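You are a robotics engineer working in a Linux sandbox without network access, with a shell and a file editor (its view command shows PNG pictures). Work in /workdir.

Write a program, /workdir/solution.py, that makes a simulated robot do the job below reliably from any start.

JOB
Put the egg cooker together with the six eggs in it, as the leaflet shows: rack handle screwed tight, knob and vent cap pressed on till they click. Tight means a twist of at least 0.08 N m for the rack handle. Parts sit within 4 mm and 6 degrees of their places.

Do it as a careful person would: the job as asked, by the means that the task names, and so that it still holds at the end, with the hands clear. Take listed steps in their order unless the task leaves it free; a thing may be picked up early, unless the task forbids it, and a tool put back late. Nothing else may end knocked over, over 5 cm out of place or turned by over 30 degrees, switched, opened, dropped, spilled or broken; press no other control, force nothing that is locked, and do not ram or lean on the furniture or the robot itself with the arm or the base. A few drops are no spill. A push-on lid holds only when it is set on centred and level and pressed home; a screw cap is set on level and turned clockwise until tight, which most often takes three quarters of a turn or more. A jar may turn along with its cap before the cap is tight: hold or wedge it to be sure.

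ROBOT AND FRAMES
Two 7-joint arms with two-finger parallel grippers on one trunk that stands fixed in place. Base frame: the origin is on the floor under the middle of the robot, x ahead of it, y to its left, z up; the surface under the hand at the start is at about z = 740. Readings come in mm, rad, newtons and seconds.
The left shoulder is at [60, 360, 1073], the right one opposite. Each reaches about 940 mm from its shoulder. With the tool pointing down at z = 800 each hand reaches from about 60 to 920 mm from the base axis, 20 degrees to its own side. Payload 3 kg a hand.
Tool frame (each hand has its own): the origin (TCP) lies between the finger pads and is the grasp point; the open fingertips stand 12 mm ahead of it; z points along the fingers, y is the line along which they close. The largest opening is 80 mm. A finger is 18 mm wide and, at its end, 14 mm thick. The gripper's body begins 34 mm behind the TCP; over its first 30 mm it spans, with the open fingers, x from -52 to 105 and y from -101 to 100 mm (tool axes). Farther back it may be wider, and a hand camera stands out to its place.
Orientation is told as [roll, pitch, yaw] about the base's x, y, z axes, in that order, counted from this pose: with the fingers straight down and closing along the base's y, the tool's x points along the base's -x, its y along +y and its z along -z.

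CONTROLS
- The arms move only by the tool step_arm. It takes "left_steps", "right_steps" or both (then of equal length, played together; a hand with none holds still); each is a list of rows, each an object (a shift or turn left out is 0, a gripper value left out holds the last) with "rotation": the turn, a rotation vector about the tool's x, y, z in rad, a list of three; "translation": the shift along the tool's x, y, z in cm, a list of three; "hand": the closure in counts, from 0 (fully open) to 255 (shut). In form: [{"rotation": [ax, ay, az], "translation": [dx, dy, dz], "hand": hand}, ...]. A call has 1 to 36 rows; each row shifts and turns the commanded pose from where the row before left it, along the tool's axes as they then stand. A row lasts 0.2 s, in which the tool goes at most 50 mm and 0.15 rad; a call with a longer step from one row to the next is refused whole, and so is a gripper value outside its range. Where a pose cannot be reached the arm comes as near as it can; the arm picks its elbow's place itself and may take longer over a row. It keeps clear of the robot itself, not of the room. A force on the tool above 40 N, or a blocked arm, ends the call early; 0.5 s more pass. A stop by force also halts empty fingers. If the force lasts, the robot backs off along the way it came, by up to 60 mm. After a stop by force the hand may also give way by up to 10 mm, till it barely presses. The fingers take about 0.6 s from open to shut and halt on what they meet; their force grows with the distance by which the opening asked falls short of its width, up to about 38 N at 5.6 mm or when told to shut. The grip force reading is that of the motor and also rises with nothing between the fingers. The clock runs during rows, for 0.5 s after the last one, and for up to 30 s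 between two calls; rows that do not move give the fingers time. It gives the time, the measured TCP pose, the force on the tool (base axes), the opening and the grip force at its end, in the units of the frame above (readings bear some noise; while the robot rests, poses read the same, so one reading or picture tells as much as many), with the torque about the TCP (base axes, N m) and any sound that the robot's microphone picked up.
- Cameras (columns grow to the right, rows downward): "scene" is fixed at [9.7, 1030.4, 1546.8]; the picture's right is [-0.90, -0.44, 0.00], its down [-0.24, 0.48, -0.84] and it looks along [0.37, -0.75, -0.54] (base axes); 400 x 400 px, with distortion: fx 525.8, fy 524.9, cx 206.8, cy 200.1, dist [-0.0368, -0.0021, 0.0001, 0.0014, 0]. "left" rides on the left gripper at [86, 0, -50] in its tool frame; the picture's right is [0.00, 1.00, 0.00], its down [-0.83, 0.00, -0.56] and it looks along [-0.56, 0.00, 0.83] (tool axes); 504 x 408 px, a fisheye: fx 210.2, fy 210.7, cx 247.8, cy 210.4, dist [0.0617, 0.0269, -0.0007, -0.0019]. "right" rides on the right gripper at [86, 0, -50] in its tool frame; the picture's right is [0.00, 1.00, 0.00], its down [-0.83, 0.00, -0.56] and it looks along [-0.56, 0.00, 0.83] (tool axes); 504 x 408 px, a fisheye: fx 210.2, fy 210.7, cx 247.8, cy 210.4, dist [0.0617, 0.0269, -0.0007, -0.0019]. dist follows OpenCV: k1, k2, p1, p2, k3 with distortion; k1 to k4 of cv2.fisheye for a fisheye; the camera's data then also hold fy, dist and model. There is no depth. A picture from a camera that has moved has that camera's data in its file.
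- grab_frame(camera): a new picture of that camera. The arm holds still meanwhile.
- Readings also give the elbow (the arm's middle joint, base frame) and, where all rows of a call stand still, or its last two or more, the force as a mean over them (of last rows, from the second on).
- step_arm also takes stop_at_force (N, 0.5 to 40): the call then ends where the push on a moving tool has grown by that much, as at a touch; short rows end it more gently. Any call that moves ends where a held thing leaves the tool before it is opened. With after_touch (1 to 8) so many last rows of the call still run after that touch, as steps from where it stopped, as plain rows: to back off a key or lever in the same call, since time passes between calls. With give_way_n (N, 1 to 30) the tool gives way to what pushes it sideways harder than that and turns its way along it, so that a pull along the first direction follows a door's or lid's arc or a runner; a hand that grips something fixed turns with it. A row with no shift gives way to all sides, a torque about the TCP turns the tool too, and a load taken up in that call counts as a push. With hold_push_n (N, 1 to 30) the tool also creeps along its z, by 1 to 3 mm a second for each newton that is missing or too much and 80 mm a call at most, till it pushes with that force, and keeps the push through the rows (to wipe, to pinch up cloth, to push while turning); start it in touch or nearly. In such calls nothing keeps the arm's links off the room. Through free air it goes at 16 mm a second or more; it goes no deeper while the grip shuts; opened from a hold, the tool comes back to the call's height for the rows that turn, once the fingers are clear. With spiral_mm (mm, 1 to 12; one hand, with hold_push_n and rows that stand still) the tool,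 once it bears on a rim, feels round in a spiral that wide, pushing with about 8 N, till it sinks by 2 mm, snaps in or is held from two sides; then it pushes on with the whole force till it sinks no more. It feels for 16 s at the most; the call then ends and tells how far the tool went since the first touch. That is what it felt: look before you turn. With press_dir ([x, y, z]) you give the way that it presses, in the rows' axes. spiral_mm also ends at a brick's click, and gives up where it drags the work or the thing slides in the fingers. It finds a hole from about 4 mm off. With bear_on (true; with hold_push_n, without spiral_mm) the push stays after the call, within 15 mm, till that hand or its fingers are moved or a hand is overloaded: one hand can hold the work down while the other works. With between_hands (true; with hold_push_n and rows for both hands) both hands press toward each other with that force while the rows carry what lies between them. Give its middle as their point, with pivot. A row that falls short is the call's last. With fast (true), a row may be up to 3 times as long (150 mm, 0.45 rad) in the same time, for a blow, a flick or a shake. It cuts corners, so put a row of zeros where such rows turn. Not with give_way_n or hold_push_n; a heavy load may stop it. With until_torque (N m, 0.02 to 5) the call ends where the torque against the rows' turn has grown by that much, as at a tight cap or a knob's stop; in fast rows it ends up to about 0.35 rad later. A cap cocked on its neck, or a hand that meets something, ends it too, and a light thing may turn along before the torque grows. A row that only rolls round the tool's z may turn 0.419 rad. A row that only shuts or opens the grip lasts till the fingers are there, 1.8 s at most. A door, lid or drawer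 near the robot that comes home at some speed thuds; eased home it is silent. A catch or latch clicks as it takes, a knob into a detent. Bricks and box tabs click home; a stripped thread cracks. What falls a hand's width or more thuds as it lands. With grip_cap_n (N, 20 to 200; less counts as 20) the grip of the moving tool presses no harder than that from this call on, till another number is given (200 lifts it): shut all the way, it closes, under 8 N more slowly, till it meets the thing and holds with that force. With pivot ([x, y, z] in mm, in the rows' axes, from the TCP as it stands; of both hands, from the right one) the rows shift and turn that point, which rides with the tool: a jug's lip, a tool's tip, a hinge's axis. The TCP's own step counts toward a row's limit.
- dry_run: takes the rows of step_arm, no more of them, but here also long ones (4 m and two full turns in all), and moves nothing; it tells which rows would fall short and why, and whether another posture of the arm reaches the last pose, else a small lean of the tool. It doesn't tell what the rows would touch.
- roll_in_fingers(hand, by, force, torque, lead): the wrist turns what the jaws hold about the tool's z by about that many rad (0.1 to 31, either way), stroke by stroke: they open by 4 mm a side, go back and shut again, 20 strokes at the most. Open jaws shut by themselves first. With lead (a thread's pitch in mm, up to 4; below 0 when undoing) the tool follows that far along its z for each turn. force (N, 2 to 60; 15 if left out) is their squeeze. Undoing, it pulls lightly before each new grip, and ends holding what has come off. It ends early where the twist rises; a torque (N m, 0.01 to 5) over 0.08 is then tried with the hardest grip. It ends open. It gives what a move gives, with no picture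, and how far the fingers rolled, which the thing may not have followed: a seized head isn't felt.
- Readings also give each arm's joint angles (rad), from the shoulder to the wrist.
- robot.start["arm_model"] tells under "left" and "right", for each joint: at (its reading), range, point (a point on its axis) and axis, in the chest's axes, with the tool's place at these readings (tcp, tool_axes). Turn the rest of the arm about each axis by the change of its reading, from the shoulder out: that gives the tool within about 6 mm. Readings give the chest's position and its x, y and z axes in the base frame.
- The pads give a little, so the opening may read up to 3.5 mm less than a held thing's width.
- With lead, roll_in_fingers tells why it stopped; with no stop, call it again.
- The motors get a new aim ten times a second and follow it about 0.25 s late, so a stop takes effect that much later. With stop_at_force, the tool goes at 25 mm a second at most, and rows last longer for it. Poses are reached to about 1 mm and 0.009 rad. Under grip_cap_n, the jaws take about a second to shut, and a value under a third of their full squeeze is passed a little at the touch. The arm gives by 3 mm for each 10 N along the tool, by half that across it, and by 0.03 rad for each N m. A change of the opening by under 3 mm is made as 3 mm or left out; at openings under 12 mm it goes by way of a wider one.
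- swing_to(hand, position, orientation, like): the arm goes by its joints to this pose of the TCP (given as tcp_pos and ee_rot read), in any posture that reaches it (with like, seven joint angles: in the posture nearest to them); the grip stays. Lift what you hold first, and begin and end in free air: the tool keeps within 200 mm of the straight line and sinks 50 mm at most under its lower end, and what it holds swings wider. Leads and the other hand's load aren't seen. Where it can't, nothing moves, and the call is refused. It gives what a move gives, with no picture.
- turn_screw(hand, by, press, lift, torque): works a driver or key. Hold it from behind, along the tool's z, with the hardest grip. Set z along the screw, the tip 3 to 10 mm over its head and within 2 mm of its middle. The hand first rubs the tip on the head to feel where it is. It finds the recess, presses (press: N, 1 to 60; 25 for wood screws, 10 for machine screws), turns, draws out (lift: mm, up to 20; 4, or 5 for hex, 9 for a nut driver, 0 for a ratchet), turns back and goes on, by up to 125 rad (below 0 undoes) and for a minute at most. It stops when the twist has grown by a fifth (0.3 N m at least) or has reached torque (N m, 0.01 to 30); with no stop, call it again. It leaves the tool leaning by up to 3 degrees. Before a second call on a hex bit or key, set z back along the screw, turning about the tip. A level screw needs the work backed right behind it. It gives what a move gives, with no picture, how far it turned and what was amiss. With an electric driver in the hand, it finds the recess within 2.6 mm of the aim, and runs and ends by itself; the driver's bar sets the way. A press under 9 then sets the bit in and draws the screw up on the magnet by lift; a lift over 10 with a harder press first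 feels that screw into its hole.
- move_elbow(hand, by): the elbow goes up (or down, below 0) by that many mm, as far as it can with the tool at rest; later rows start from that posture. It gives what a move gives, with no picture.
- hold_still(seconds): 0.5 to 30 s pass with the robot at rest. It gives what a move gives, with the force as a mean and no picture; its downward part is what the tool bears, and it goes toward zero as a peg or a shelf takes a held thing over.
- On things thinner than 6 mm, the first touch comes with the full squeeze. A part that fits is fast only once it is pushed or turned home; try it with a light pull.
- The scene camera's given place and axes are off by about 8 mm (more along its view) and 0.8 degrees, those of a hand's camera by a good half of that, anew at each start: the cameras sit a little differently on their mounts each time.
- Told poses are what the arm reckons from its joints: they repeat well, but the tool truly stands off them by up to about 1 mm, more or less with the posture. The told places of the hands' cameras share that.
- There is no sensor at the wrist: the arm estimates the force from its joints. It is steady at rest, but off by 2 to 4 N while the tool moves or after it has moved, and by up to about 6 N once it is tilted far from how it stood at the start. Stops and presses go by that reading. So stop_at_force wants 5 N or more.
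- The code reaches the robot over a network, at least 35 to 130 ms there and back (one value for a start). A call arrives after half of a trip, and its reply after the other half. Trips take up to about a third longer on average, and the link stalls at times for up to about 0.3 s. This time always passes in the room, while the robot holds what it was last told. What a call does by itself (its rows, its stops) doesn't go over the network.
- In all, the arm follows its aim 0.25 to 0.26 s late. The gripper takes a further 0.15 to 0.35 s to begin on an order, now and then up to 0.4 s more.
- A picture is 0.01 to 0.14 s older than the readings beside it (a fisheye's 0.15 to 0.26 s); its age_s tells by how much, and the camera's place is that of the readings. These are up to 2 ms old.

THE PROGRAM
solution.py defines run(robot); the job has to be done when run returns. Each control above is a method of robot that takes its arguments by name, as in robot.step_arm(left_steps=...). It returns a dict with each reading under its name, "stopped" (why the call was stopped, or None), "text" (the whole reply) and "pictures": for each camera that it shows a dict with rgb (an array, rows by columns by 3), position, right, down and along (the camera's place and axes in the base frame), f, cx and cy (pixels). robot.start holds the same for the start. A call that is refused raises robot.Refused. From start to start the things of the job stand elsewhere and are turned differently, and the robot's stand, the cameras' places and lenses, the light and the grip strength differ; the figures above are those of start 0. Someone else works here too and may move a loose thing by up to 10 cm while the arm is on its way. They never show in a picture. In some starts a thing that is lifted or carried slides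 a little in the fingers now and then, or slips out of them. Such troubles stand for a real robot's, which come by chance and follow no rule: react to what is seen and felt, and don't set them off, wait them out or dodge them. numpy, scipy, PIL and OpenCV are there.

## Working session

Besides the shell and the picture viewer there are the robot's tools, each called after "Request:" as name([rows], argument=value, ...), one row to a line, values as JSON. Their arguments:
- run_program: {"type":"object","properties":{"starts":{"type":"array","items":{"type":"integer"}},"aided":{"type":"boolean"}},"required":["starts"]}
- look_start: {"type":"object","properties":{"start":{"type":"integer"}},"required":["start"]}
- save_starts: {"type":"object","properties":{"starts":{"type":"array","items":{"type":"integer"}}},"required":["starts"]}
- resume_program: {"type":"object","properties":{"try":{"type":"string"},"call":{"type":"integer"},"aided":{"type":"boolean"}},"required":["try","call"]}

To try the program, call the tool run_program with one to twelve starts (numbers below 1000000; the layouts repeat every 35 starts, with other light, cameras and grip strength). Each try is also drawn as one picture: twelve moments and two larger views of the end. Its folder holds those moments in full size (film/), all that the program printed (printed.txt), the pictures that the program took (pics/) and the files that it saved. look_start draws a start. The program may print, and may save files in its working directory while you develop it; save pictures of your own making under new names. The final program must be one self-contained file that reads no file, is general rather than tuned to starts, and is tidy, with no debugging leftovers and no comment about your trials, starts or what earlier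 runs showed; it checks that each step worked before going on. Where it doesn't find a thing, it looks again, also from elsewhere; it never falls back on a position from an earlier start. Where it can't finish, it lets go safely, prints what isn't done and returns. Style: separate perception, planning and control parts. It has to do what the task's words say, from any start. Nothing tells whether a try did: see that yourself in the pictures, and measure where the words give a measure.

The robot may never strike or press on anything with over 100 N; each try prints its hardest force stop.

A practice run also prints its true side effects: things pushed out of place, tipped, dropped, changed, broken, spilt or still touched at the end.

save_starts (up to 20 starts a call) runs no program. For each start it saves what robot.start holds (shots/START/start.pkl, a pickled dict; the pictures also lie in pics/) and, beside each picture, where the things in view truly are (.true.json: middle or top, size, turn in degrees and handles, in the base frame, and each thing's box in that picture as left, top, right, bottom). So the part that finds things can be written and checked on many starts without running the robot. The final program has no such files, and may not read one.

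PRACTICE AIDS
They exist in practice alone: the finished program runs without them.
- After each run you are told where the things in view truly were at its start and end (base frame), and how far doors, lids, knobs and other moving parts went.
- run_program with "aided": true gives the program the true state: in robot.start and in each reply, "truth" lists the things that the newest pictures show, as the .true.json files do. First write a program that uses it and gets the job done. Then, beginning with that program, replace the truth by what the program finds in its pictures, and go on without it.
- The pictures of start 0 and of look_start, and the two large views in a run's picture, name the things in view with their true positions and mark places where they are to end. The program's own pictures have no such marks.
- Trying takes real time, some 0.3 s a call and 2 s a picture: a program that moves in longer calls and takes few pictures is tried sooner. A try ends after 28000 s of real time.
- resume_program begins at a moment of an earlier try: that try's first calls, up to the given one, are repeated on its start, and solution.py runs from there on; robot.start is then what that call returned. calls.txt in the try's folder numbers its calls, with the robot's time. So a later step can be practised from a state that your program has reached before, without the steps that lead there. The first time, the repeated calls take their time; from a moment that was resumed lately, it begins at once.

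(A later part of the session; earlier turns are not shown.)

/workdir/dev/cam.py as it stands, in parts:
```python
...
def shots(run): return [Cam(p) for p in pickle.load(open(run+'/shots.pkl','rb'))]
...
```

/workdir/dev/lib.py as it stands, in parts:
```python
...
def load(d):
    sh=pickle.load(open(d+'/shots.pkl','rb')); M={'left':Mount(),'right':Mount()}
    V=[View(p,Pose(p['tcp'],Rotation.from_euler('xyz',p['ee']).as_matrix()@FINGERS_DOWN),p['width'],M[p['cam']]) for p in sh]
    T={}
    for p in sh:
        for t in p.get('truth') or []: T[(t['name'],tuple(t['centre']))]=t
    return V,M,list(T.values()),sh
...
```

Request:
run_program(starts=[63,60,99,134,167,33,161,162,144,123,116,136], aided=true)

```text
start 63: the program ran to its end; ended at 1220 s after 507 calls; force stops 0; side effects: none; picture: runs/039_start63/film.png
truly, at the start (base frame, mm): egg cooker base middle [572.0, 3.0, 768.0], turned -89.0 degrees; egg rack middle [577.0, 240.0, 765.0], turned -77.0 degrees; fresh egg middle [515.0, -229.0, 772.0], turned -94.0 degrees; fresh egg middle [726.0, -180.0, 768.0], turned 144.0 degrees; fresh egg middle [511.0, -291.0, 772.0], turned -94.0 degrees; fresh egg middle [583.0, -296.0, 772.0], turned -94.0 degrees; fresh egg middle [507.0, -353.0, 772.0], turned -94.0 degrees; fresh egg middle [639.0, -375.0, 768.0], turned -7.0 degrees; upper tier middle [793.0, 251.0, 799.0], turned -104.0 degrees; poaching cup middle [731.0, 87.0, 756.0], turned -92.0 degrees; poaching cup middle [755.0, -15.0, 756.0], turned -105.0 degrees; poaching cup middle [766.0, -103.0, 756.0], turned -90.0 degrees; poaching cup middle [855.0, -87.0, 756.0], turned 17.0 degrees; cooker lid middle [788.0, -320.0, 778.0], turned 175.0 degrees;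 water beaker middle [566.0, -148.0, 773.0], turned -122.0 degrees; rack handle middle [494.0, -145.0, 762.0], turned -69.0 degrees
truly, at the end (base frame, mm): egg cooker base middle [572.0, 3.0, 768.0], turned -89.0 degrees; egg rack middle [604.0, 2.0, 805.0], turned -88.0 degrees; fresh egg middle [640.0, -57.0, 813.0], turned -50.0 degrees; fresh egg middle [567.0, 62.0, 813.0], turned 10.0 degrees; fresh egg middle [570.0, -59.0, 813.0], turned -16.0 degrees; fresh egg middle [569.0, 1.0, 813.0], turned -94.0 degrees; fresh egg middle [639.0, 3.0, 813.0], turned -26.0 degrees; upper tier middle [605.0, 4.0, 847.0], turned -89.0 degrees; poaching cup middle [635.0, 54.0, 878.0], turned 68.0 degrees; poaching cup middle [572.0, -47.0, 878.0], turned -109.0 degrees; poaching cup middle [571.0, 54.0, 878.0], turned -98.0 degrees; poaching cup middle [638.0, -44.0, 878.0], turned -47.0 degrees; cooker lid middle [605.0, 5.0, 914.0], turned 91.0 degrees; water beaker middle [492.0, -40.0, 787.0], turned -100.0 degrees; steam vent cap middle [605.0, 5.0, 954.0], turned -119.0 degrees; timer knob middle [493.0, 39.0, 779.0], turned -157.0 degrees

start 60: the program ran to its end; ended at 777 s after 352 calls; force stops 0; side effects: none; picture: runs/039_start60/film.png
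truly, at the start (base frame, mm): egg cooker base middle [381.0, -98.0, 768.0], turned -92.0 degrees; egg rack middle [362.0, 244.0, 765.0], turned -98.0 degrees; fresh egg middle [323.0, -339.0, 772.0], turned -85.0 degrees; fresh egg middle [277.0, -248.0, 768.0], turned -94.0 degrees; fresh egg middle [328.0, -400.0, 772.0], turned -85.0 degrees; fresh egg middle [399.0, -395.0, 772.0], turned -85.0 degrees; fresh egg middle [258.0, -457.0, 768.0], turned 104.0 degrees; fresh egg middle [404.0, -456.0, 772.0], turned -85.0 degrees; upper tier middle [538.0, 136.0, 799.0], turned -90.0 degrees; poaching cup middle [649.0, -47.0, 756.0], turned -154.0 degrees; poaching cup middle [546.0, -181.0, 756.0], turned 88.0 degrees; poaching cup middle [680.0, -347.0, 756.0], turned -180.0 degrees; poaching cup middle [674.0, -168.0, 756.0], turned -106.0 degrees; cooker lid middle [541.0, -398.0, 778.0], turned -94.0 degrees; water beaker middle [534.0, -101.0, 773.0], turned -34.0 degrees; rack handle middle [359.0, -246.0, 752.0], turned -162.0 degrees
truly, at the end (base frame, mm): egg cooker base middle [380.0, -96.0, 768.0], turned -93.0 degrees; egg rack middle [412.0, -99.0, 805.0], turned -92.0 degrees; fresh egg middle [445.0, -161.0, 813.0], turned -149.0 degrees; fresh egg middle [377.0, -98.0, 813.0], turned 74.0 degrees; fresh egg middle [375.0, -158.0, 813.0], turned -118.0 degrees; upper tier middle [413.0, -98.0, 847.0], turned -94.0 degrees; poaching cup middle [377.0, -145.0, 878.0], turned -158.0 degrees; poaching cup middle [384.0, -45.0, 878.0], turned 89.0 degrees; poaching cup middle [443.0, -150.0, 878.0], turned -176.0 degrees; poaching cup middle [449.0, -51.0, 878.0], turned -110.0 degrees; cooker lid middle [414.0, -98.0, 914.0], turned -94.0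 degrees; water beaker middle [295.0, -133.0, 787.0], turned -27.0 degrees; rack handle middle [412.0, -99.0, 843.0], turned -107.0 degrees; steam vent cap middle [414.0, -98.0, 954.0], turned -143.0 degrees; timer knob middle [303.0, -54.0, 779.0], turned 80.0 degrees; dye box middle [342.0, -555.0, 748.0], turned -2.0 degrees

start 99: the program ran to its end; ended at 704 s after 324 calls; force stops 0; side effects: none; picture: runs/039_start99/film.png
truly, at the start (base frame, mm): egg cooker base middle [547.0, -109.0, 768.0], turned -90.0 degrees; egg rack middle [479.0, 202.0, 765.0], turned 90.0 degrees; fresh egg middle [469.0, -342.0, 772.0], turned -91.0 degrees; fresh egg middle [541.0, -343.0, 772.0], turned -91.0 degrees; fresh egg middle [468.0, -404.0, 772.0], turned -91.0 degrees; fresh egg middle [540.0, -405.0, 772.0], turned -91.0 degrees; fresh egg middle [417.0, -473.0, 768.0], turned -175.0 degrees; fresh egg middle [539.0, -467.0, 772.0], turned -91.0 degrees; upper tier middle [757.0, 177.0, 799.0], turned -85.0 degrees; poaching cup middle [784.0, -11.0, 756.0], turned 114.0 degrees; poaching cup middle [718.0, -121.0, 756.0], turned -89.0 degrees; poaching cup middle [583.0, 47.0, 756.0], turned -5.0 degrees; poaching cup middle [793.0, -149.0, 756.0], turned -87.0 degrees; cooker lid middle [687.0, -372.0, 778.0], turned -88.0 degrees; water beaker middle [535.0, -268.0, 773.0], turned -69.0 degrees; rack handle middle [471.0, -248.0, 762.0], turned -87.0 degrees
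truly, at the end (base frame, mm): egg cooker base middle [548.0, -110.0, 768.0], turned -90.0 degrees; egg rack middle [580.0, -111.0, 805.0], turned 90.0 degrees; fresh egg middle [546.0, -51.0, 813.0], turned -18.0 degrees; fresh egg middle [615.0, -172.0, 813.0], turned -48.0 degrees; fresh egg middle [545.0, -171.0, 813.0], turned -40.0 degrees; fresh egg middle [545.0, -111.0, 813.0], turned -114.0 degrees; upper tier middle [582.0, -111.0, 847.0], turned -90.0 degrees; poaching cup middle [615.0, -61.0, 878.0], turned 114.0 degrees; poaching cup middle [550.0, -162.0, 878.0], turned -38.0 degrees; poaching cup middle [550.0, -62.0, 878.0], turned -131.0 degrees; poaching cup middle [615.0, -160.0, 878.0], turned -95.0 degrees; cooker lid middle [582.0, -112.0, 914.0], turned -91.0 degrees; water beaker middle [467.0, -151.0, 787.0], turned -89.0 degrees; steam vent cap middle [582.0, -112.0, 954.0], turned 168.0 degrees; timer knob middle [470.0, -73.0, 779.0], turned 55.0 degrees; dye box middle [492.0, -555.0, 748.0], turned -2.0 degrees

start 134: the program ran to its end; ended at 760 s after 326 calls; force stops 0; side effects: none; picture: runs/039_start134/film.png
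truly, at the start (base frame, mm): egg cooker base middle [547.0, -110.0, 768.0], turned -90.0 degrees; egg rack middle [479.0, 201.0, 765.0], turned 90.0 degrees; fresh egg middle [469.0, -342.0, 772.0], turned -91.0 degrees; fresh egg middle [541.0, -344.0, 772.0], turned -91.0 degrees; fresh egg middle [468.0, -404.0, 772.0], turned -91.0 degrees; fresh egg middle [540.0, -405.0, 772.0], turned -91.0 degrees; fresh egg middle [417.0, -473.0, 768.0], turned -175.0 degrees; fresh egg middle [539.0, -467.0, 772.0], turned -91.0 degrees; upper tier middle [757.0, 177.0, 799.0], turned -85.0 degrees; poaching cup middle [784.0, -11.0, 756.0], turned 114.0 degrees; poaching cup middle [718.0, -121.0, 756.0], turned -89.0 degrees; poaching cup middle [583.0, 47.0, 756.0], turned -5.0 degrees; poaching cup middle [793.0, -149.0, 756.0], turned -87.0 degrees; cooker lid middle [687.0, -372.0, 778.0], turned -88.0 degrees; water beaker middle [535.0, -268.0, 773.0], turned -69.0 degrees; rack handle middle [471.0, -248.0, 762.0], turned -87.0 degrees
truly, at the end (base frame, mm): egg cooker base middle [547.0, -110.0, 768.0], turned -90.0 degrees; egg rack middle [579.0, -111.0, 805.0], turned 91.0 degrees; fresh egg middle [543.0, -52.0, 813.0], turned -135.0 degrees; fresh egg middle [544.0, -112.0, 813.0], turned 82.0 degrees; fresh egg middle [615.0, -170.0, 812.0], turned 31.0 degrees; fresh egg middle [545.0, -172.0, 813.0], turned -113.0 degrees; upper tier middle [580.0, -109.0, 847.0], turned -89.0 degrees; poaching cup middle [546.0, -59.0, 878.0], turned -71.0 degrees; poaching cup middle [612.0, -60.0, 878.0], turned 149.0 degrees; poaching cup middle [548.0, -161.0, 878.0], turned -64.0 degrees; poaching cup middle [614.0, -160.0, 878.0], turned -95.0 degrees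; cooker lid middle [580.0, -109.0, 914.0], turned -89.0 degrees; water beaker middle [465.0, -152.0, 787.0], turned -69.0 degrees; steam vent cap middle [580.0, -109.0, 954.0], turned 176.0 degrees; timer knob middle [468.0, -73.0, 779.0], turned 55.0 degrees; dye box middle [492.0, -555.0, 748.0], turned -2.0 degrees

start 167: the program ran to its end; ended at 929 s after 427 calls; force stops 0; side effects: none; picture: runs/039_start167/film.png
truly, at the start (base frame, mm): egg cooker base middle [547.0, -60.0, 768.0], turned -90.0 degrees; egg rack middle [496.0, 209.0, 765.0], turned -84.0 degrees; fresh egg middle [423.0, -216.0, 768.0], turned -92.0 degrees; fresh egg middle [540.0, -270.0, 772.0], turned -90.0 degrees; fresh egg middle [468.0, -332.0, 772.0], turned -90.0 degrees; fresh egg middle [540.0, -332.0, 772.0], turned -90.0 degrees; fresh egg middle [424.0, -463.0, 762.0], turned -15.0 degrees; fresh egg middle [540.0, -394.0, 772.0], turned -90.0 degrees; upper tier middle [711.0, 219.0, 799.0], turned -3.0 degrees; poaching cup middle [709.0, 47.0, 756.0], turned -72.0 degrees; poaching cup middle [703.0, -64.0, 756.0], turned -87.0 degrees; poaching cup middle [713.0, -153.0, 756.0], turned -88.0 degrees; poaching cup middle [799.0, -95.0, 756.0], turned 83.0 degrees; cooker lid middle [680.0, -320.0, 778.0], turned -84.0 degrees; water beaker middle [518.0, -201.0, 773.0], turned 17.0 degrees; rack handle middle [411.0, -48.0, 752.0], turned 64.0 degrees
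truly, at the end (base frame, mm): egg cooker base middle [546.0, -61.0, 768.0], turned -89.0 degrees; egg rack middle [578.0, -62.0, 805.0], turned -88.0 degrees; fresh egg middle [615.0, -120.0, 813.0], turned -49.0 degrees; fresh egg middle [610.0, 0.0, 813.0], turned 9.0 degrees; fresh egg middle [545.0, -123.0, 813.0], turned -163.0 degrees; fresh egg middle [540.0, -3.0, 813.0], turned 81.0 degrees; fresh egg middle [543.0, -63.0, 813.0], turned 167.0 degrees; upper tier middle [578.0, -62.0, 847.0], turned -89.0 degrees; poaching cup middle [611.0, -111.0, 878.0], turned -67.0 degrees; poaching cup middle [545.0, -14.0, 878.0], turned -100.0 degrees; poaching cup middle [547.0, -112.0, 878.0], turned -42.0 degrees; poaching cup middle [610.0, -11.0, 878.0], turned 82.0 degrees; cooker lid middle [579.0, -63.0, 914.0], turned -89.0 degrees; water beaker middle [465.0, -103.0, 787.0], turned -22.0 degrees; steam vent cap middle [579.0, -63.0, 954.0], turned -73.0 degrees; timer knob middle [467.0, -25.0, 779.0], turned -48.0 degrees

start 33: the program ran to its end; ended at 1060 s after 445 calls; force stops 0; side effects: none; picture: runs/039_start33/film.png
truly, at the start (base frame, mm): egg cooker base middle [454.0, -54.0, 768.0], turned -90.0 degrees; egg rack middle [395.0, 161.0, 765.0], turned 94.0 degrees; fresh egg middle [408.0, -211.0, 768.0], turned 163.0 degrees; fresh egg middle [478.0, -288.0, 772.0], turned -90.0 degrees; fresh egg middle [406.0, -350.0, 772.0], turned -90.0 degrees; fresh egg middle [318.0, -423.0, 768.0], turned 88.0 degrees; fresh egg middle [406.0, -412.0, 772.0], turned -90.0 degrees; fresh egg middle [478.0, -412.0, 772.0], turned -90.0 degrees; upper tier middle [594.0, 185.0, 799.0], turned -89.0 degrees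; poaching cup middle [640.0, 23.0, 756.0], turned -95.0 degrees; poaching cup middle [722.0, 193.0, 756.0], turned -15.0 degrees; poaching cup middle [621.0, -150.0, 756.0], turned -88.0 degrees; poaching cup middle [750.0, -72.0, 756.0], turned -73.0 degrees; cooker lid middle [638.0, -317.0, 778.0], turned -69.0 degrees; water beaker middle [475.0, -203.0, 773.0], turned -77.0 degrees; rack handle middle [335.0, -303.0, 752.0], turned -23.0 degrees
truly, at the end (base frame, mm): egg cooker base middle [454.0, -54.0, 768.0], turned -90.0 degrees; egg rack middle [485.0, -55.0, 805.0], turned 90.0 degrees; fresh egg middle [520.0, -115.0, 813.0], turned -18.0 degrees; fresh egg middle [450.0, -115.0, 813.0], turned -81.0 degrees; fresh egg middle [450.0, -55.0, 813.0], turned -102.0 degrees; upper tier middle [487.0, -54.0, 847.0], turned -91.0 degrees; poaching cup middle [519.0, -6.0, 878.0], turned -93.0 degrees; poaching cup middle [519.0, -106.0, 878.0], turned -17.0 degrees; poaching cup middle [454.0, -4.0, 878.0], turned -88.0 degrees; poaching cup middle [454.0, -105.0, 878.0], turned -75.0 degrees; cooker lid middle [487.0, -53.0, 914.0], turned -91.0 degrees; water beaker middle [373.0, -95.0, 787.0], turned -47.0 degrees; steam vent cap middle [487.0, -53.0, 954.0], turned -39.0 degrees; timer knob middle [375.0, -16.0, 779.0], turned 165.0 degrees; dye box middle [392.0, -505.0, 748.0], turned -2.0 degrees; yolk ball middle [539.0, 516.0, 755.0], turned -90.0 degrees

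start 161: the program ran to its end; ended at 825 s after 359 calls; force stops 0; side effects: none; picture: runs/039_start161/film.png
truly, at the start (base frame, mm): egg cooker base middle [403.0, 39.0, 768.0], turned -91.0 degrees; egg rack middle [351.0, 293.0, 765.0], turned 178.0 degrees; fresh egg middle [288.0, -117.0, 768.0], turned 24.0 degrees; fresh egg middle [409.0, -187.0, 772.0], turned -93.0 degrees; fresh egg middle [334.0, -245.0, 772.0], turned -93.0 degrees; fresh egg middle [406.0, -249.0, 772.0], turned -93.0 degrees; fresh egg middle [253.0, -280.0, 768.0], turned -53.0 degrees; fresh egg middle [403.0, -311.0, 772.0], turned -93.0 degrees; upper tier middle [542.0, 290.0, 799.0], turned -92.0 degrees; poaching cup middle [564.0, 124.0, 756.0], turned 11.0 degrees; poaching cup middle [682.0, -102.0, 756.0], turned 125.0 degrees; poaching cup middle [567.0, -50.0, 756.0], turned -90.0 degrees; poaching cup middle [685.0, 233.0, 756.0], turned 87.0 degrees; cooker lid middle [541.0, -196.0, 778.0], turned 93.0 degrees; water beaker middle [432.0, -112.0, 773.0], turned -90.0 degrees; rack handle middle [379.0, -110.0, 752.0], turned -137.0 degrees
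truly, at the end (base frame, mm): egg cooker base middle [404.0, 36.0, 768.0], turned -90.0 degrees; egg rack middle [437.0, 37.0, 805.0], turned -89.0 degrees; fresh egg middle [402.0, 36.0, 813.0], turned 98.0 degrees; fresh egg middle [473.0, -22.0, 813.0], turned -121.0 degrees; fresh egg middle [472.0, 38.0, 813.0], turned -52.0 degrees; fresh egg middle [403.0, -24.0, 813.0], turned -103.0 degrees; upper tier middle [438.0, 37.0, 847.0], turned -90.0 degrees; poaching cup middle [404.0, -15.0, 878.0], turned 3.0 degrees; poaching cup middle [470.0, 87.0, 878.0], turned 125.0 degrees; poaching cup middle [404.0, 87.0, 878.0], turned -89.0 degrees; poaching cup middle [471.0, -14.0, 878.0], turned 91.0 degrees; cooker lid middle [438.0, 36.0, 914.0], turned 90.0 degrees; water beaker middle [323.0, -3.0, 787.0], turned -101.0 degrees; steam vent cap middle [438.0, 36.0, 954.0], turned -124.0 degrees; timer knob middle [325.0, 74.0, 779.0], turned 0.0 degrees; yolk ball middle [489.0, 492.0, 755.0], turned -90.0 degrees

start 162: the program ran to its end; ended at 1445 s after 592 calls; force stops 1, the hardest at 57 N; side effects: none; picture: runs/039_start162/film.png
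truly, at the start (base frame, mm): egg cooker base middle [611.0, -54.0, 768.0], turned -90.0 degrees; egg rack middle [525.0, 217.0, 765.0], turned -89.0 degrees; fresh egg middle [535.0, -276.0, 772.0], turned -102.0 degrees; fresh egg middle [606.0, -291.0, 772.0], turned -102.0 degrees; fresh egg middle [522.0, -337.0, 772.0], turned -102.0 degrees; fresh egg middle [593.0, -352.0, 772.0], turned -102.0 degrees; fresh egg middle [509.0, -397.0, 772.0], turned -102.0 degrees; fresh egg middle [580.0, -412.0, 772.0], turned -102.0 degrees; upper tier middle [738.0, 214.0, 799.0], turned 89.0 degrees; poaching cup middle [790.0, 42.0, 756.0], turned -94.0 degrees; poaching cup middle [767.0, -60.0, 756.0], turned -90.0 degrees; poaching cup middle [814.0, -146.0, 756.0], turned 100.0 degrees; poaching cup middle [883.0, -275.0, 756.0], turned 104.0 degrees; cooker lid middle [737.0, -322.0, 778.0], turned -88.0 degrees; water beaker middle [844.0, -39.0, 773.0], turned -166.0 degrees; rack handle middle [568.0, -196.0, 752.0], turned 159.0 degrees
truly, at the end (base frame, mm): egg cooker base middle [612.0, -54.0, 768.0], turned -90.0 degrees; egg rack middle [644.0, -55.0, 805.0], turned -89.0 degrees; fresh egg middle [611.0, -115.0, 813.0], turned 20.0 degrees; fresh egg middle [678.0, 6.0, 813.0], turned -48.0 degrees; fresh egg middle [609.0, -56.0, 813.0], turned 27.0 degrees; fresh egg middle [608.0, 4.0, 812.0], turned -28.0 degrees; fresh egg middle [681.0, -114.0, 813.0], turned -9.0 degrees; upper tier middle [644.0, -54.0, 847.0], turned 90.0 degrees; poaching cup middle [610.0, -4.0, 878.0], turned 16.0 degrees; poaching cup middle [678.0, -104.0, 878.0], turned 30.0 degrees; poaching cup middle [677.0, -2.0, 878.0], turned 104.0 degrees; poaching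 cup middle [613.0, -104.0, 878.0], turned -56.0 degrees; cooker lid middle [645.0, -53.0, 914.0], turned -90.0 degrees; water beaker middle [531.0, -94.0, 787.0], turned -175.0 degrees; steam vent cap middle [645.0, -53.0, 954.0], turned -118.0 degrees; timer knob middle [533.0, -16.0, 779.0], turned 1.0 degrees

start 144: the program ran to its end; ended at 746 s after 329 calls; force stops 0; side effects: none; picture: runs/039_start144/film.png
truly, at the start (base frame, mm): egg cooker base middle [481.0, -42.0, 768.0], turned -87.0 degrees; egg rack middle [449.0, 189.0, 765.0], turned -82.0 degrees; fresh egg middle [403.0, -291.0, 772.0], turned -95.0 degrees; fresh egg middle [475.0, -298.0, 772.0], turned -95.0 degrees; fresh egg middle [397.0, -353.0, 772.0], turned -95.0 degrees; fresh egg middle [469.0, -360.0, 772.0], turned -95.0 degrees; fresh egg middle [391.0, -415.0, 772.0], turned -95.0 degrees; fresh egg middle [463.0, -422.0, 772.0], turned -95.0 degrees; upper tier middle [700.0, 205.0, 799.0], turned 81.0 degrees; poaching cup middle [649.0, 24.0, 756.0], turned -103.0 degrees; poaching cup middle [659.0, -56.0, 756.0], turned -87.0 degrees; poaching cup middle [663.0, -135.0, 756.0], turned -91.0 degrees; poaching cup middle [746.0, -144.0, 756.0], turned -32.0 degrees; cooker lid middle [668.0, -345.0, 778.0], turned -83.0 degrees; water beaker middle [763.0, 57.0, 773.0], turned 2.0 degrees; rack handle middle [441.0, -207.0, 752.0], turned -19.0 degrees
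truly, at the end (base frame, mm): egg cooker base middle [482.0, -44.0, 768.0], turned -86.0 degrees; egg rack middle [514.0, -42.0, 805.0], turned -86.0 degrees; fresh egg middle [479.0, -44.0, 813.0], turned 108.0 degrees; fresh egg middle [553.0, -100.0, 813.0], turned -60.0 degrees; fresh egg middle [549.0, -40.0, 813.0], turned -102.0 degrees; fresh egg middle [475.0, 15.0, 812.0], turned -26.0 degrees; fresh egg middle [483.0, -104.0, 812.0], turned -116.0 degrees; upper tier middle [516.0, -41.0, 847.0], turned 94.0 degrees; poaching cup middle [551.0, -90.0, 878.0], turned -102.0 degrees; poaching cup middle [546.0, 11.0, 878.0], turned 158.0 degrees; poaching cup middle [486.0, -92.0, 878.0], turned -93.0 degrees; poaching cup middle [480.0, 7.0, 878.0], turned -36.0 degrees; cooker lid middle [515.0, -41.0, 914.0], turned -86.0 degrees; water beaker middle [403.0, -89.0, 787.0], turned 16.0 degrees; steam vent cap middle [515.0, -41.0, 954.0], turned 58.0 degrees; timer knob middle [401.0, -11.0, 779.0], turned -32.0 degrees

start 123: the program ran to its end; ended at 1099 s after 381 calls; force stops 1, the hardest at 40 N; side effects: pk dye was pushed out of place; picture: runs/039_start123/film.png
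truly, at the start (base frame, mm): egg cooker base middle [553.0, 54.0, 768.0], turned -87.0 degrees; egg rack middle [500.0, 299.0, 765.0], turned -88.0 degrees; fresh egg middle [458.0, -177.0, 772.0], turned -86.0 degrees; fresh egg middle [530.0, -172.0, 772.0], turned -86.0 degrees; fresh egg middle [437.0, -100.0, 768.0], turned 87.0 degrees; fresh egg middle [534.0, -234.0, 772.0], turned -86.0 degrees; fresh egg middle [466.0, -301.0, 772.0], turned -86.0 degrees; fresh egg middle [538.0, -296.0, 772.0], turned -86.0 degrees; upper tier middle [739.0, 304.0, 799.0], turned 15.0 degrees; poaching cup middle [733.0, 130.0, 756.0], turned 103.0 degrees; poaching cup middle [711.0, -17.0, 756.0], turned -90.0 degrees; poaching cup middle [806.0, 14.0, 756.0], turned -74.0 degrees; poaching cup middle [836.0, -72.0, 756.0], turned -6.0 degrees; cooker lid middle [713.0, -242.0, 778.0], turned 105.0 degrees; water beaker middle [590.0, -90.0, 773.0], turned -92.0 degrees; rack handle middle [525.0, -91.0, 752.0], turned 27.0 degrees
truly, at the end (base frame, mm): egg cooker base middle [572.0, -135.0, 768.0], turned -91.0 degrees; egg rack middle [583.0, 56.0, 789.0], turned -91.0 degrees; fresh egg middle [453.0, -271.0, 772.0], turned -104.0 degrees; fresh egg middle [522.0, -289.0, 772.0], turned -104.0 degrees; fresh egg middle [501.0, -229.0, 760.0], turned 119.0 degrees; fresh egg middle [507.0, -349.0, 772.0], turned -104.0 degrees; fresh egg middle [422.0, -392.0, 772.0], turned -104.0 degrees; fresh egg middle [492.0, -410.0, 772.0], turned -104.0 degrees; upper tier middle [739.0, 304.0, 799.0], turned 15.0 degrees; poaching cup middle [733.0, 130.0, 756.0], turned 103.0 degrees; poaching cup middle [711.0, -17.0, 756.0], turned -90.0 degrees; poaching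 cup middle [806.0, 14.0, 756.0], turned -74.0 degrees; poaching cup middle [836.0, -72.0, 756.0], turned -6.0 degrees; cooker lid middle [741.0, -311.0, 778.0], turned 120.0 degrees; water beaker middle [488.0, -173.0, 787.0], turned -46.0 degrees; rack handle middle [561.0, -254.0, 752.0], turned -106.0 degrees
Stopped: the rack handle can't be taken where it lies. Not in place: rack handle, egg, upper tier, poaching cup, lid, vent cap.

start 116: the program ran to its end; ended at 771 s after 343 calls; force stops 0; side effects: none; picture: runs/039_start116/film.png
truly, at the start (base frame, mm): egg cooker base middle [548.0, 40.0, 768.0], turned -90.0 degrees; egg rack middle [509.0, 314.0, 765.0], turned -11.0 degrees; fresh egg middle [399.0, -146.0, 768.0], turned -13.0 degrees; fresh egg middle [544.0, -179.0, 772.0], turned -86.0 degrees; fresh egg middle [477.0, -246.0, 772.0], turned -86.0 degrees; fresh egg middle [549.0, -241.0, 772.0], turned -86.0 degrees; fresh egg middle [416.0, -304.0, 768.0], turned -173.0 degrees; fresh egg middle [553.0, -302.0, 772.0], turned -86.0 degrees; upper tier middle [753.0, 292.0, 799.0], turned -101.0 degrees; poaching cup middle [727.0, 113.0, 756.0], turned -92.0 degrees; poaching cup middle [836.0, -210.0, 756.0], turned -157.0 degrees; poaching cup middle [817.0, 48.0, 756.0], turned -81.0 degrees; poaching cup middle [836.0, -90.0, 756.0], turned -89.0 degrees; cooker lid middle [687.0, -222.0, 778.0], turned -88.0 degrees; water beaker middle [698.0, 35.0, 773.0], turned 178.0 degrees; rack handle middle [495.0, -105.0, 762.0], turned -94.0 degrees
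truly, at the end (base frame, mm): egg cooker base middle [547.0, 40.0, 768.0], turned -90.0 degrees; egg rack middle [580.0, 41.0, 805.0], turned -90.0 degrees; fresh egg middle [614.0, 40.0, 813.0], turned 17.0 degrees; fresh egg middle [614.0, -20.0, 813.0], turned -139.0 degrees; fresh egg middle [544.0, -19.0, 813.0], turned -94.0 degrees; fresh egg middle [545.0, 41.0, 813.0], turned 33.0 degrees; fresh egg middle [545.0, 101.0, 813.0], turned -23.0 degrees; upper tier middle [581.0, 40.0, 847.0], turned -90.0 degrees; poaching cup middle [547.0, 91.0, 878.0], turned -74.0 degrees; poaching cup middle [549.0, -10.0, 878.0], turned -156.0 degrees; poaching cup middle [615.0, -10.0, 878.0], turned -92.0 degrees; poaching cup middle [613.0, 90.0, 878.0], turned -82.0 degrees; cooker lid middle [582.0, 40.0, 914.0], turned -90.0 degrees; water beaker middle [465.0, 0.0, 787.0], turned 178.0 degrees; steam vent cap middle [582.0, 40.0, 954.0], turned -92.0 degrees; timer knob middle [469.0, 78.0, 779.0], turned 26.0 degrees

start 136: the program ran to its end; ended at 745 s after 327 calls; force stops 0; side effects: none; picture: runs/039_start136/film.png
truly, at the start (base frame, mm): egg cooker base middle [597.0, -10.0, 768.0], turned -90.0 degrees; egg rack middle [551.0, 244.0, 765.0], turned -96.0 degrees; fresh egg middle [498.0, -240.0, 772.0], turned -85.0 degrees; fresh egg middle [570.0, -234.0, 772.0], turned -85.0 degrees; fresh egg middle [504.0, -302.0, 772.0], turned -85.0 degrees; fresh egg middle [576.0, -295.0, 772.0], turned -85.0 degrees; fresh egg middle [509.0, -364.0, 772.0], turned -85.0 degrees; fresh egg middle [581.0, -357.0, 772.0], turned -85.0 degrees; upper tier middle [746.0, 241.0, 799.0], turned -92.0 degrees; poaching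 cup middle [761.0, 64.0, 756.0], turned -97.0 degrees; poaching cup middle [863.0, 79.0, 756.0], turned 117.0 degrees; poaching cup middle [777.0, -112.0, 756.0], turned -97.0 degrees; poaching cup middle [857.0, -14.0, 756.0], turned 29.0 degrees; cooker lid middle [737.0, -272.0, 778.0], turned -88.0 degrees; water beaker middle [603.0, -157.0, 773.0], turned -89.0 degrees; rack handle middle [545.0, -150.0, 752.0], turned 69.0 degrees
truly, at the end (base frame, mm): egg cooker base middle [597.0, -12.0, 768.0], turned -89.0 degrees; egg rack middle [629.0, -12.0, 805.0], turned -88.0 degrees; fresh egg middle [592.0, 47.0, 813.0], turned -54.0 degrees; fresh egg middle [596.0, -73.0, 813.0], turned 14.0 degrees; fresh egg middle [665.0, -71.0, 813.0], turned -135.0 degrees; fresh egg middle [664.0, -11.0, 813.0], turned -82.0 degrees; fresh egg middle [594.0, -13.0, 813.0], turned -101.0 degrees; upper tier middle [629.0, -12.0, 847.0], turned -89.0 degrees; poaching cup middle [596.0, -63.0, 878.0], turned -99.0 degrees; poaching cup middle [595.0, 38.0, 878.0], turned -50.0 degrees; poaching cup middle [660.0, 38.0, 878.0], turned -97.0 degrees; poaching cup middle [663.0, -62.0, 878.0], turned 88.0 degrees; cooker lid middle [629.0, -13.0, 914.0], turned -89.0 degrees; water beaker middle [516.0, -55.0, 787.0], turned -138.0 degrees; steam vent cap middle [629.0, -13.0, 954.0], turned -89.0 degrees; timer knob middle [517.0, 25.0, 779.0], turned -4.0 degrees
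```

```bash
cd /workdir; grep -n "TROUBLE\|plan \|SEATED" runs/039_start123/log.txt | cut -c1-170 | head -30; grep -n "passed its" runs/039_start123/log.txt runs/039_start162/log.txt | cut -c1-200
```

```text
49:> plan timer knob seat left 23.7 [(18.0, array([807.,  82., 757.]), 0, -60), (12.0, array([473.,  88., 786.]), 0, -17)]
73:> SEATED timer knob True [-0.6 -2.3 -0.5] 1.7 q3 0.105
74:> plan water beaker seat left 27.9 [(18.0, array([590., -90., 796.]), 0, -70), (18.0, array([473.,  11., 810.]), 0, -17)]
95:> SEATED water beaker True [-0.1  0.7  0.1] 0.6 q3 0.127
96:> plan rack seat left 28.2 [(18.0, array([501., 298., 774.]), 0, 2), (18.0, array([585.,  55., 814.]), 0, 3)]
137:> SEATED rack False [-0.4  5.  -2.4] 4.9 q3 0.087
146:> plan rack handle SHIFT left 19.7 [(9.0, array([511., -98., 763.]), 8, -132), (18.0, array([436., 227., 763.]), 8, -102)]
148:> TROUBLE stopped in row 25 (left hand): the force on the tool passed its limit at 40 N (the readings are from after the stop); the commanded pose is now the measured
352:> plan rack handle SHIFT right 9.0 [(4.5, array([ 540., -250.,  782.]), 0, 60), (4.5, array([ 580., -250.,  782.]), 0, 60)]
358:> TROUBLE the rack handle can't be taken where it lies
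383:> plan rack handle SHIFT right 9.0 [(4.5, array([ 540., -250.,  782.]), 0, 60), (4.5, array([ 580., -250.,  782.]), 0, 60)]
391:> TROUBLE the rack handle can't be taken where it lies
416:> plan rack handle SHIFT right 10.0 [(6.0, array([ 540., -251.,  782.]), 0, 60), (6.0, array([ 580., -251.,  782.]), 0, 60)]
422:> TROUBLE the rack handle can't be taken where it lies
488:> plan rack handle SHIFT right 10.3 [(6.0, array([ 544., -250.,  781.]), 0, 80), (6.0, array([ 584., -250.,  781.]), 0, 80)]
494:> TROUBLE the rack handle can't be taken where it lies
518:> plan rack handle SHIFT right 10.3 [(6.0, array([ 543., -251.,  781.]), 0, 80), (6.0, array([ 583., -251.,  781.]), 0, 80)]
526:> TROUBLE the rack handle can't be taken where it lies
551:> plan rack handle SHIFT right 10.5 [(9.0, array([ 544., -252.,  782.]), 0, 60), (9.0, array([ 582., -238.,  782.]), 0, 60)]
557:> TROUBLE the rack handle can't be taken where it lies
runs/039_start123/log.txt:147:#97 step l 25  t215.7 [510.7, -97.7, 804.4] [5.6, 6.2, -131.3] F [0.3, 0.0, 1.4] w 39.7 g 0.1 stopped in row 25 (left hand): the force on the tool passed its limit at 40 
runs/039_start123/log.txt:148:> TROUBLE stopped in row 25 (left hand): the force on the tool passed its limit at 40 N (the readings are from after the stop); the commanded pose is now the measured one
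runs/039_start162/log.txt:227:#166 step l 21  t435.1 [853.8, 144.7, 848.4] [-2.2, -27.6, -17.1] F [0.9, -0.9, 5.9] w 39.8 g 0.1 stopped in row 18 (left hand): the force on the tool passed its limit at
runs/039_start162/log.txt:228:> TROUBLE stopped in row 18 (left hand): the force on the tool passed its limit at 57 N (the readings are from after the stop); the commanded pose is now the measured one
```

View /workdir/runs/039_start123/film.png

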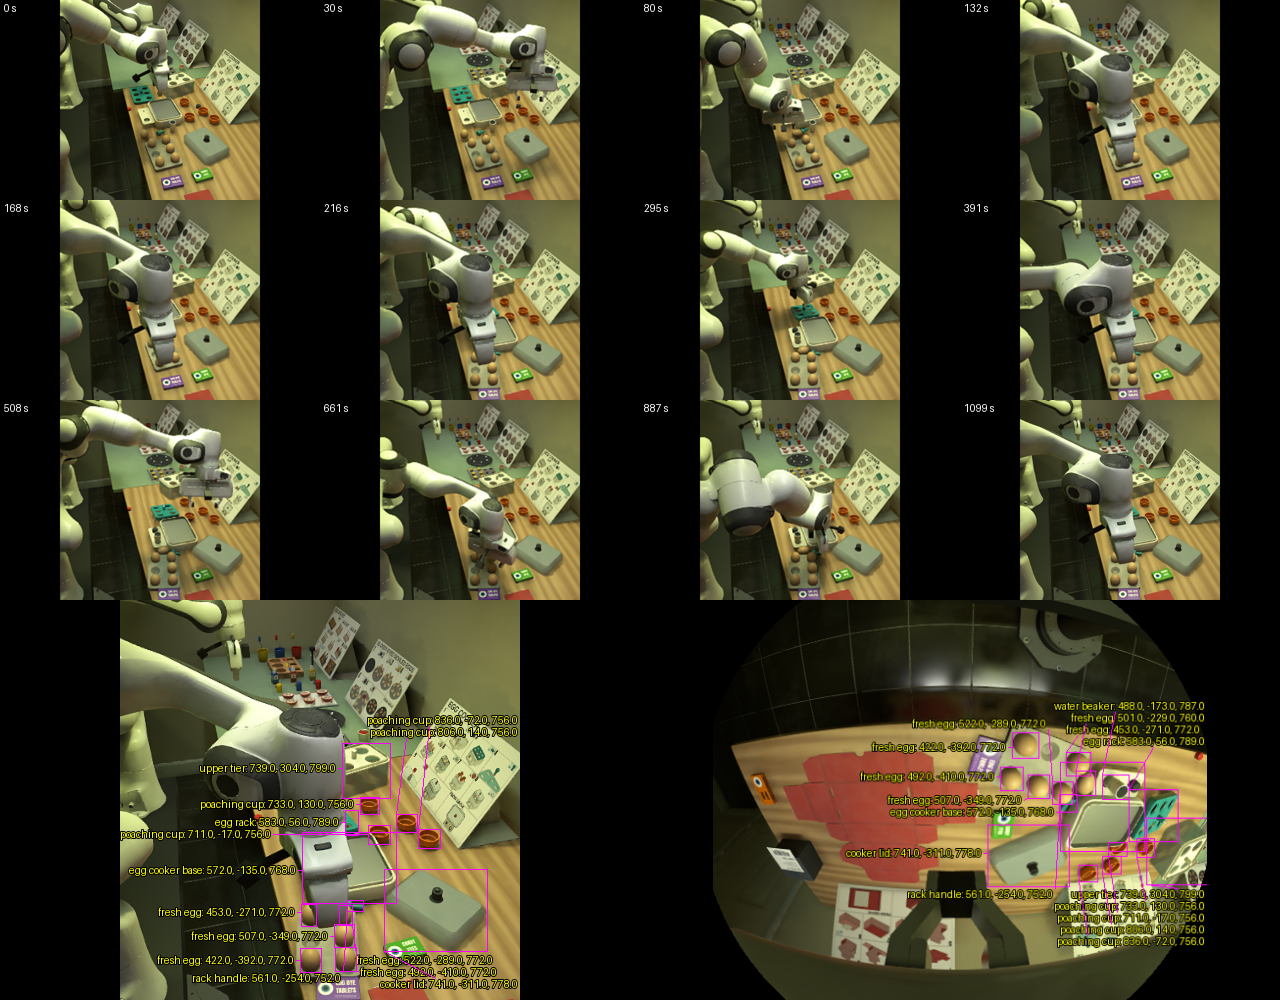

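```bash
cd /workdir; sed -n 96,148p runs/039_start123/log.txt | cut -c1-260; echo; sed -n 205,232p runs/039_start162/log.txt | cut -c1-260
```

```text
> plan rack seat left 28.2 [(18.0, array([501., 298., 774.]), 0, 2), (18.0, array([585.,  55., 814.]), 0, 3)]
#66 step l 9  t161.4 [585.0, 54.5, 920.2] [0.3, 5.7, -75.7] F [1.1, -1.2, -0.8] w 80.0 g 0.0  
#67 shot 22 left 
#68 step l 13  t164.8 [585.6, 55.2, 920.2] [0.3, 5.6, 15.7] F [0.8, -0.3, 0.4] w 80.0 g 0.0  
#69 shot 23 left 
>   locate base 0.73 [-0.2  0.6  0. ] [0. 0. 0.]
>   locate water beaker 0.63 [1.6 0.7 0.8] [ 0.7 -0.4  0.8]
#70 step l 10  t167.8 [501.2, 298.6, 812.2] [-0.2, 0.0, 1.8] F [0.0, -0.4, 0.1] w 26.8 g 0.0  
#71 shot 24 left 
>   locate rack 0.74 [-0.9  1.5 -0.2] [ 0.  0. -0.]
#72 step l 2  t168.9 [500.3, 300.0, 808.6] [-0.2, 0.0, 1.3] F [-0.3, -1.6, -0.9] w 26.8 g 0.0  
#73 step l 8 {'stop_at_force': 8} t171.2 [500.1, 300.0, 773.5] [0.1, 0.0, 1.7] F [-1.5, 0.1, -1.1] w 26.8 g 0.0  
#74 step l 1 {'grip_cap_n': 200} t172.3 [500.1, 300.0, 773.6] [0.1, 0.0, 1.6] F [-1.7, -0.2, 1.1] w 15.8 g 28.0  
#75 step l 4  t173.8 [499.9, 300.0, 788.8] [0.2, 0.0, 1.7] F [0.1, -2.2, -1.2] w 14.8 g 28.4  
#76 step l 18  t178.1 [586.8, 56.7, 848.1] [0.4, 0.0, 3.7] F [1.7, 7.1, 1.9] w 15.2 g 27.7  
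#77 step l 2  t179.1 [585.3, 56.3, 848.4] [-0.1, 0.2, 3.5] F [2.7, 9.2, 1.3] w 15.2 g 28.1  
#78 shot 25 left 
>   held rack [0.15 0.07 0.  ] [0. 0. 0.] [0. 0. 0.]
>   locate base 0.02 [-0.8 -5.   0.1] [ 0.   0.  -0.3]
>   AIM 25 rack [585.21  56.27 840.06] [584.75  55.55 768.  ]
#79 step l 3  t180.6 [584.7, 55.6, 836.1] [0.2, -0.2, 3.5] F [1.1, 10.3, 2.1] w 15.0 g 28.5  
#80 step l 20 {'stop_at_force': 5} t182.3 [584.6, 56.5, 832.0] [-0.1, -0.1, 3.6] F [-0.6, 0.9, -1.8] w 15.0 g 28.1 stopped in row 5 (left hand): touch 
#81 step l 17 {'stop_at_force': 5} t184.2 [585.5, 57.3, 828.0] [-0.6, -0.1, 3.7] F [2.2, -1.1, 0.4] w 15.2 g 28.0 stopped in row 6 (left hand): touch 
>   touch 14.2
#82 step l 4  t185.6 [584.8, 56.7, 843.0] [0.0, 0.2, 3.7] F [1.3, -0.8, -2.1] w 15.0 g 28.4  
#83 step l 2  t186.6 [585.3, 54.4, 848.1] [-0.1, -0.2, 3.3] F [1.1, -0.8, -1.3] w 15.0 g 27.8  
#84 shot 26 left 
>   held rack [0.06 0.02 0.19] [0. 0. 0.] [0. 0. 0.]
>   locate base 0.01 [ 0.4 -1.1 -0.1] [0.  0.  0.2]
>   AIM 26 rack [585.26  54.38 839.76] [584.75  55.55 768.  ]
#85 step l 3  t188.2 [584.3, 56.2, 835.6] [-0.1, -0.2, 3.3] F [0.7, -0.1, -1.1] w 15.0 g 27.9  
#86 step l 19 {'stop_at_force': 5} t190.0 [584.7, 56.7, 830.4] [-0.4, 0.0, 3.5] F [1.7, 0.2, -0.6] w 15.0 g 27.5 stopped in row 6 (left hand): touch 
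#87 step l 16 {'stop_at_force': 5} t191.5 [584.2, 56.7, 829.1] [0.2, 0.1, 3.6] F [-0.2, 1.3, 0.0] w 15.2 g 28.5 stopped in row 4 (left hand): touch 
>   touch 15.3
#88 step l 6 {'hold_push_n': 8, 'press_dir': [-0.0019999986666669337, -0.0029999895000130256, 0.9999935000130417], 'spiral_mm': 4} t195.9 [584.1, 61.2, 811.4] [-4.8, 0.4, 3.3] F [-0.1, 1.6, 0.8] w 15.8 g 28.3 stopped in row 6 (left hand): it sank and bears aga
>   pressed False [-0.7  5.6 -2.4]
#89 step l 1  t197.4 [584.1, 61.2, 811.4] [-4.8, 0.4, 3.3] F [0.5, 0.8, -0.8] w 21.7 g 0.0  
#90 step l 5  t199.0 [584.6, 60.7, 831.5] [-4.8, 0.4, 3.3] F [2.4, -1.2, -2.8] w 21.7 g 0.1  
#91 step l 3  t200.2 [584.9, 60.5, 856.5] [-4.8, 0.4, 3.3] F [0.5, 1.6, -0.6] w 21.7 g 0.1  
#92 shot 27 left 
>   locate rack 0.13 [-2.  -0.1  0.4] [-0.3  0.2 -1.5]
> SEATED rack False [-0.4  5.  -2.4] 4.9 q3 0.087
#93 step l 14  t203.9 [583.6, 60.8, 954.9] [0.4, 5.7, -75.7] F [2.5, 0.0, -1.0] w 80.0 g 0.0  
#94 shot 28 left 
#95 step l 13  t207.3 [585.2, 59.8, 954.4] [0.0, 6.1, 16.0] F [-0.1, 0.4, -0.4] w 80.0 g 0.2  
#96 shot 29 left 
>   locate rack 0.26 [-4.  -3.3  0. ] [-0.   0.  -1.8]
>   locate base 0.07 [ 0.4 -2.7  0. ] [ 0.   0.  -2.2]
>   locate rack 0.26 [-3.7 -2.8  0. ] [ 0. -0. -2.]
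>   locate rack 0.66 [ -1.2   1.8 -14.5] [-14.6  -0.2  -4.5]
> plan rack handle SHIFT left 19.7 [(9.0, array([511., -98., 763.]), 8, -132), (18.0, array([436., 227., 763.]), 8, -102)]
#97 step l 25  t215.7 [510.7, -97.7, 804.4] [5.6, 6.2, -131.3] F [0.3, 0.0, 1.4] w 39.7 g 0.1 stopped in row 25 (left hand): the force on the tool passed its limit at 40 N (the readings are from after the stop); the commanded pose is now the measured one [('st
> TROUBLE stopped in row 25 (left hand): the force on the tool passed its limit at 40 N (the readings are from after the stop); the commanded pose is now the measured one

#147 step l 25  t384.9 [667.1, 144.8, 905.3] [0.0, -0.4, 178.2] F [0.2, 0.7, -0.2] w 80.0 g 0.1  
#148 shot 51 left 
#149 step l 16  t388.7 [545.7, 229.9, 905.1] [0.3, -0.1, -67.2] F [0.8, -0.5, 0.2] w 80.0 g 0.1  
#150 shot 52 left 
#151 step l 5  t390.4 [604.5, 86.0, 904.9] [0.0, 0.0, -67.1] F [-2.0, 0.2, 1.1] w 80.0 g 0.1  
#152 shot 53 left 
#153 step l 16  t394.2 [519.9, 83.6, 906.5] [-0.2, 0.1, 47.1] F [-2.0, 0.5, 1.2] w 80.0 g 0.1  
#154 shot 54 left 
> EXAMINED rack 0.46 [579. 148. 762.] [577.5 207.9 765.2] 0
#155 step l 13  t405.0 [398.8, 519.3, 1080.6] [0.0, 0.1, 0.3] F [-0.3, 0.2, 0.3] w 80.0 g 0.0  
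#156 step l 23  t410.2 [661.8, 282.8, 907.5] [-0.4, -0.1, -170.2] F [-0.9, 1.3, 0.7] w 80.0 g 0.0  
#157 shot 55 left 
#158 step l 16  t414.1 [524.1, 339.2, 907.5] [0.1, -0.3, -55.0] F [0.7, -0.5, 0.2] w 80.0 g 0.1  
#159 shot 56 left 
#160 step l 5  t415.9 [613.6, 213.5, 908.0] [-0.2, -0.2, -54.9] F [-0.3, 0.2, 0.5] w 80.0 g 0.0  
#161 shot 57 left 
#162 step l 16  t419.8 [529.8, 191.5, 908.1] [0.1, -0.3, 59.5] F [0.4, 0.8, 0.0] w 80.0 g 0.0  
#163 shot 58 left 
> EXAMINED rack 0.39 [575. 268. 764.] [577.3 208.2 764.9] 0
> plan timer knob seat left 19.2 [(18.0, array([874.,  69., 759.]), 30, -20), (9.0, array([529., -15., 788.]), 30, -20)]
#164 step l 11  t428.8 [401.9, 521.3, 1079.9] [-0.2, 0.2, 0.0] F [0.4, -0.1, -0.5] w 80.0 g 0.1  
#165 step l 2  t429.7 [400.0, 519.4, 1080.0] [0.2, 0.0, -0.2] F [-0.4, 0.1, -0.1] w 80.0 g 0.0  
#166 step l 21  t435.1 [853.8, 144.7, 848.4] [-2.2, -27.6, -17.1] F [0.9, -0.9, 5.9] w 39.8 g 0.1 stopped in row 18 (left hand): the force on the tool passed its limit at 57 N (the readings are from after the stop); the commanded pose is now the measured one [
> TROUBLE stopped in row 18 (left hand): the force on the tool passed its limit at 57 N (the readings are from after the stop); the commanded pose is now the measured one
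#167 step l 10  t437.8 [853.2, 144.4, 1018.8] [-1.6, -27.8, -17.3] F [-2.0, -0.6, 0.9] w 40.2 g 0.0  [('stops so far', '1, the hardest at 57 N')]
#168 swin l 0 {'position': [400.0, 520.0, 1080.0], 'orientation': [0, 0, 0], 'like': [-0.4404336833871123, -0.5426535526741608, -7.234916399207377e-07, 2.5801147639102147, 9.395842837677364e-05, 1.1041473681287135, -0.44030006374239433]} t440.6 [399.5, 519.9, 
#169 step l 15  t444.6 [827.1, 197.8, 952.0] [0.1, 5.8, -60.9] F [-0.7, 0.3, 1.2] w 80.0 g 0.1  [('stops so far', '1, the hardest at 57 N')]
#170 step l 2  t445.6 [824.9, 197.1, 952.7] [0.1, 5.8, -60.9] F [-0.7, 0.6, 0.9] w 80.0 g 0.1  [('stops so far', '1, the hardest at 57 N')]
```

```bash
cd /workdir; cat > /tmp/tr.py <<'E'
import pickle,sys
S=pickle.load(open(sys.argv[1]+'/shots.pkl','rb')); a,b=int(sys.argv[2]),int(sys.argv[3]); names=sys.argv[4:]
for i in range(a,b+1):
    s=S[i]; print(i,s['call'],s['cam'],s['t'],[(t['name'][-6:],t.get('middle'),t.get('turn',t.get('turned'))) for t in (s['truth'] or []) if any(n in t['name'] for n in names)])
E
python3 - <<'E'
import pickle
S=pickle.load(open('/workdir/runs/039_start123/shots.pkl','rb')); print(S[20]['truth'][0])
E
python3 /tmp/tr.py runs/039_start123 14 26 base 'egg rack'
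```

```text
{'name': 'egg cooker base', 'centre': [552.0, 53.0, 768.0], 'size': [208.0, 219.0, 56.0], 'yaw': -87.0, 'tilt': 0, 'foot_top_z': [740.0, 796.0]}
14 33 right 79.9 [('r base', None, None), ('g rack', None, None)]
15 35 right 83.9 [('r base', None, None), ('g rack', None, None)]
16 38 left 113.5 [('r base', None, None), ('g rack', None, None)]
17 44 left 123.8 [('r base', None, None), ('g rack', None, None)]
18 51 left 135.2 [('r base', None, None), ('g rack', None, None)]
19 53 left 139.4 [('r base', None, None), ('g rack', None, None)]
20 59 left 149.1 [('r base', None, None), ('g rack', None, None)]
21 65 left 158.5 [('r base', None, None), ('g rack', None, None)]
22 67 left 161.4 [('r base', None, None), ('g rack', None, None)]
23 69 left 164.8 [('r base', None, None), ('g rack', None, None)]
24 71 left 167.8 [('r base', None, None), ('g rack', None, None)]
25 78 left 179.1 [('r base', None, None), ('g rack', None, None)]
26 84 left 186.6 [('r base', None, None), ('g rack', None, None)]
```

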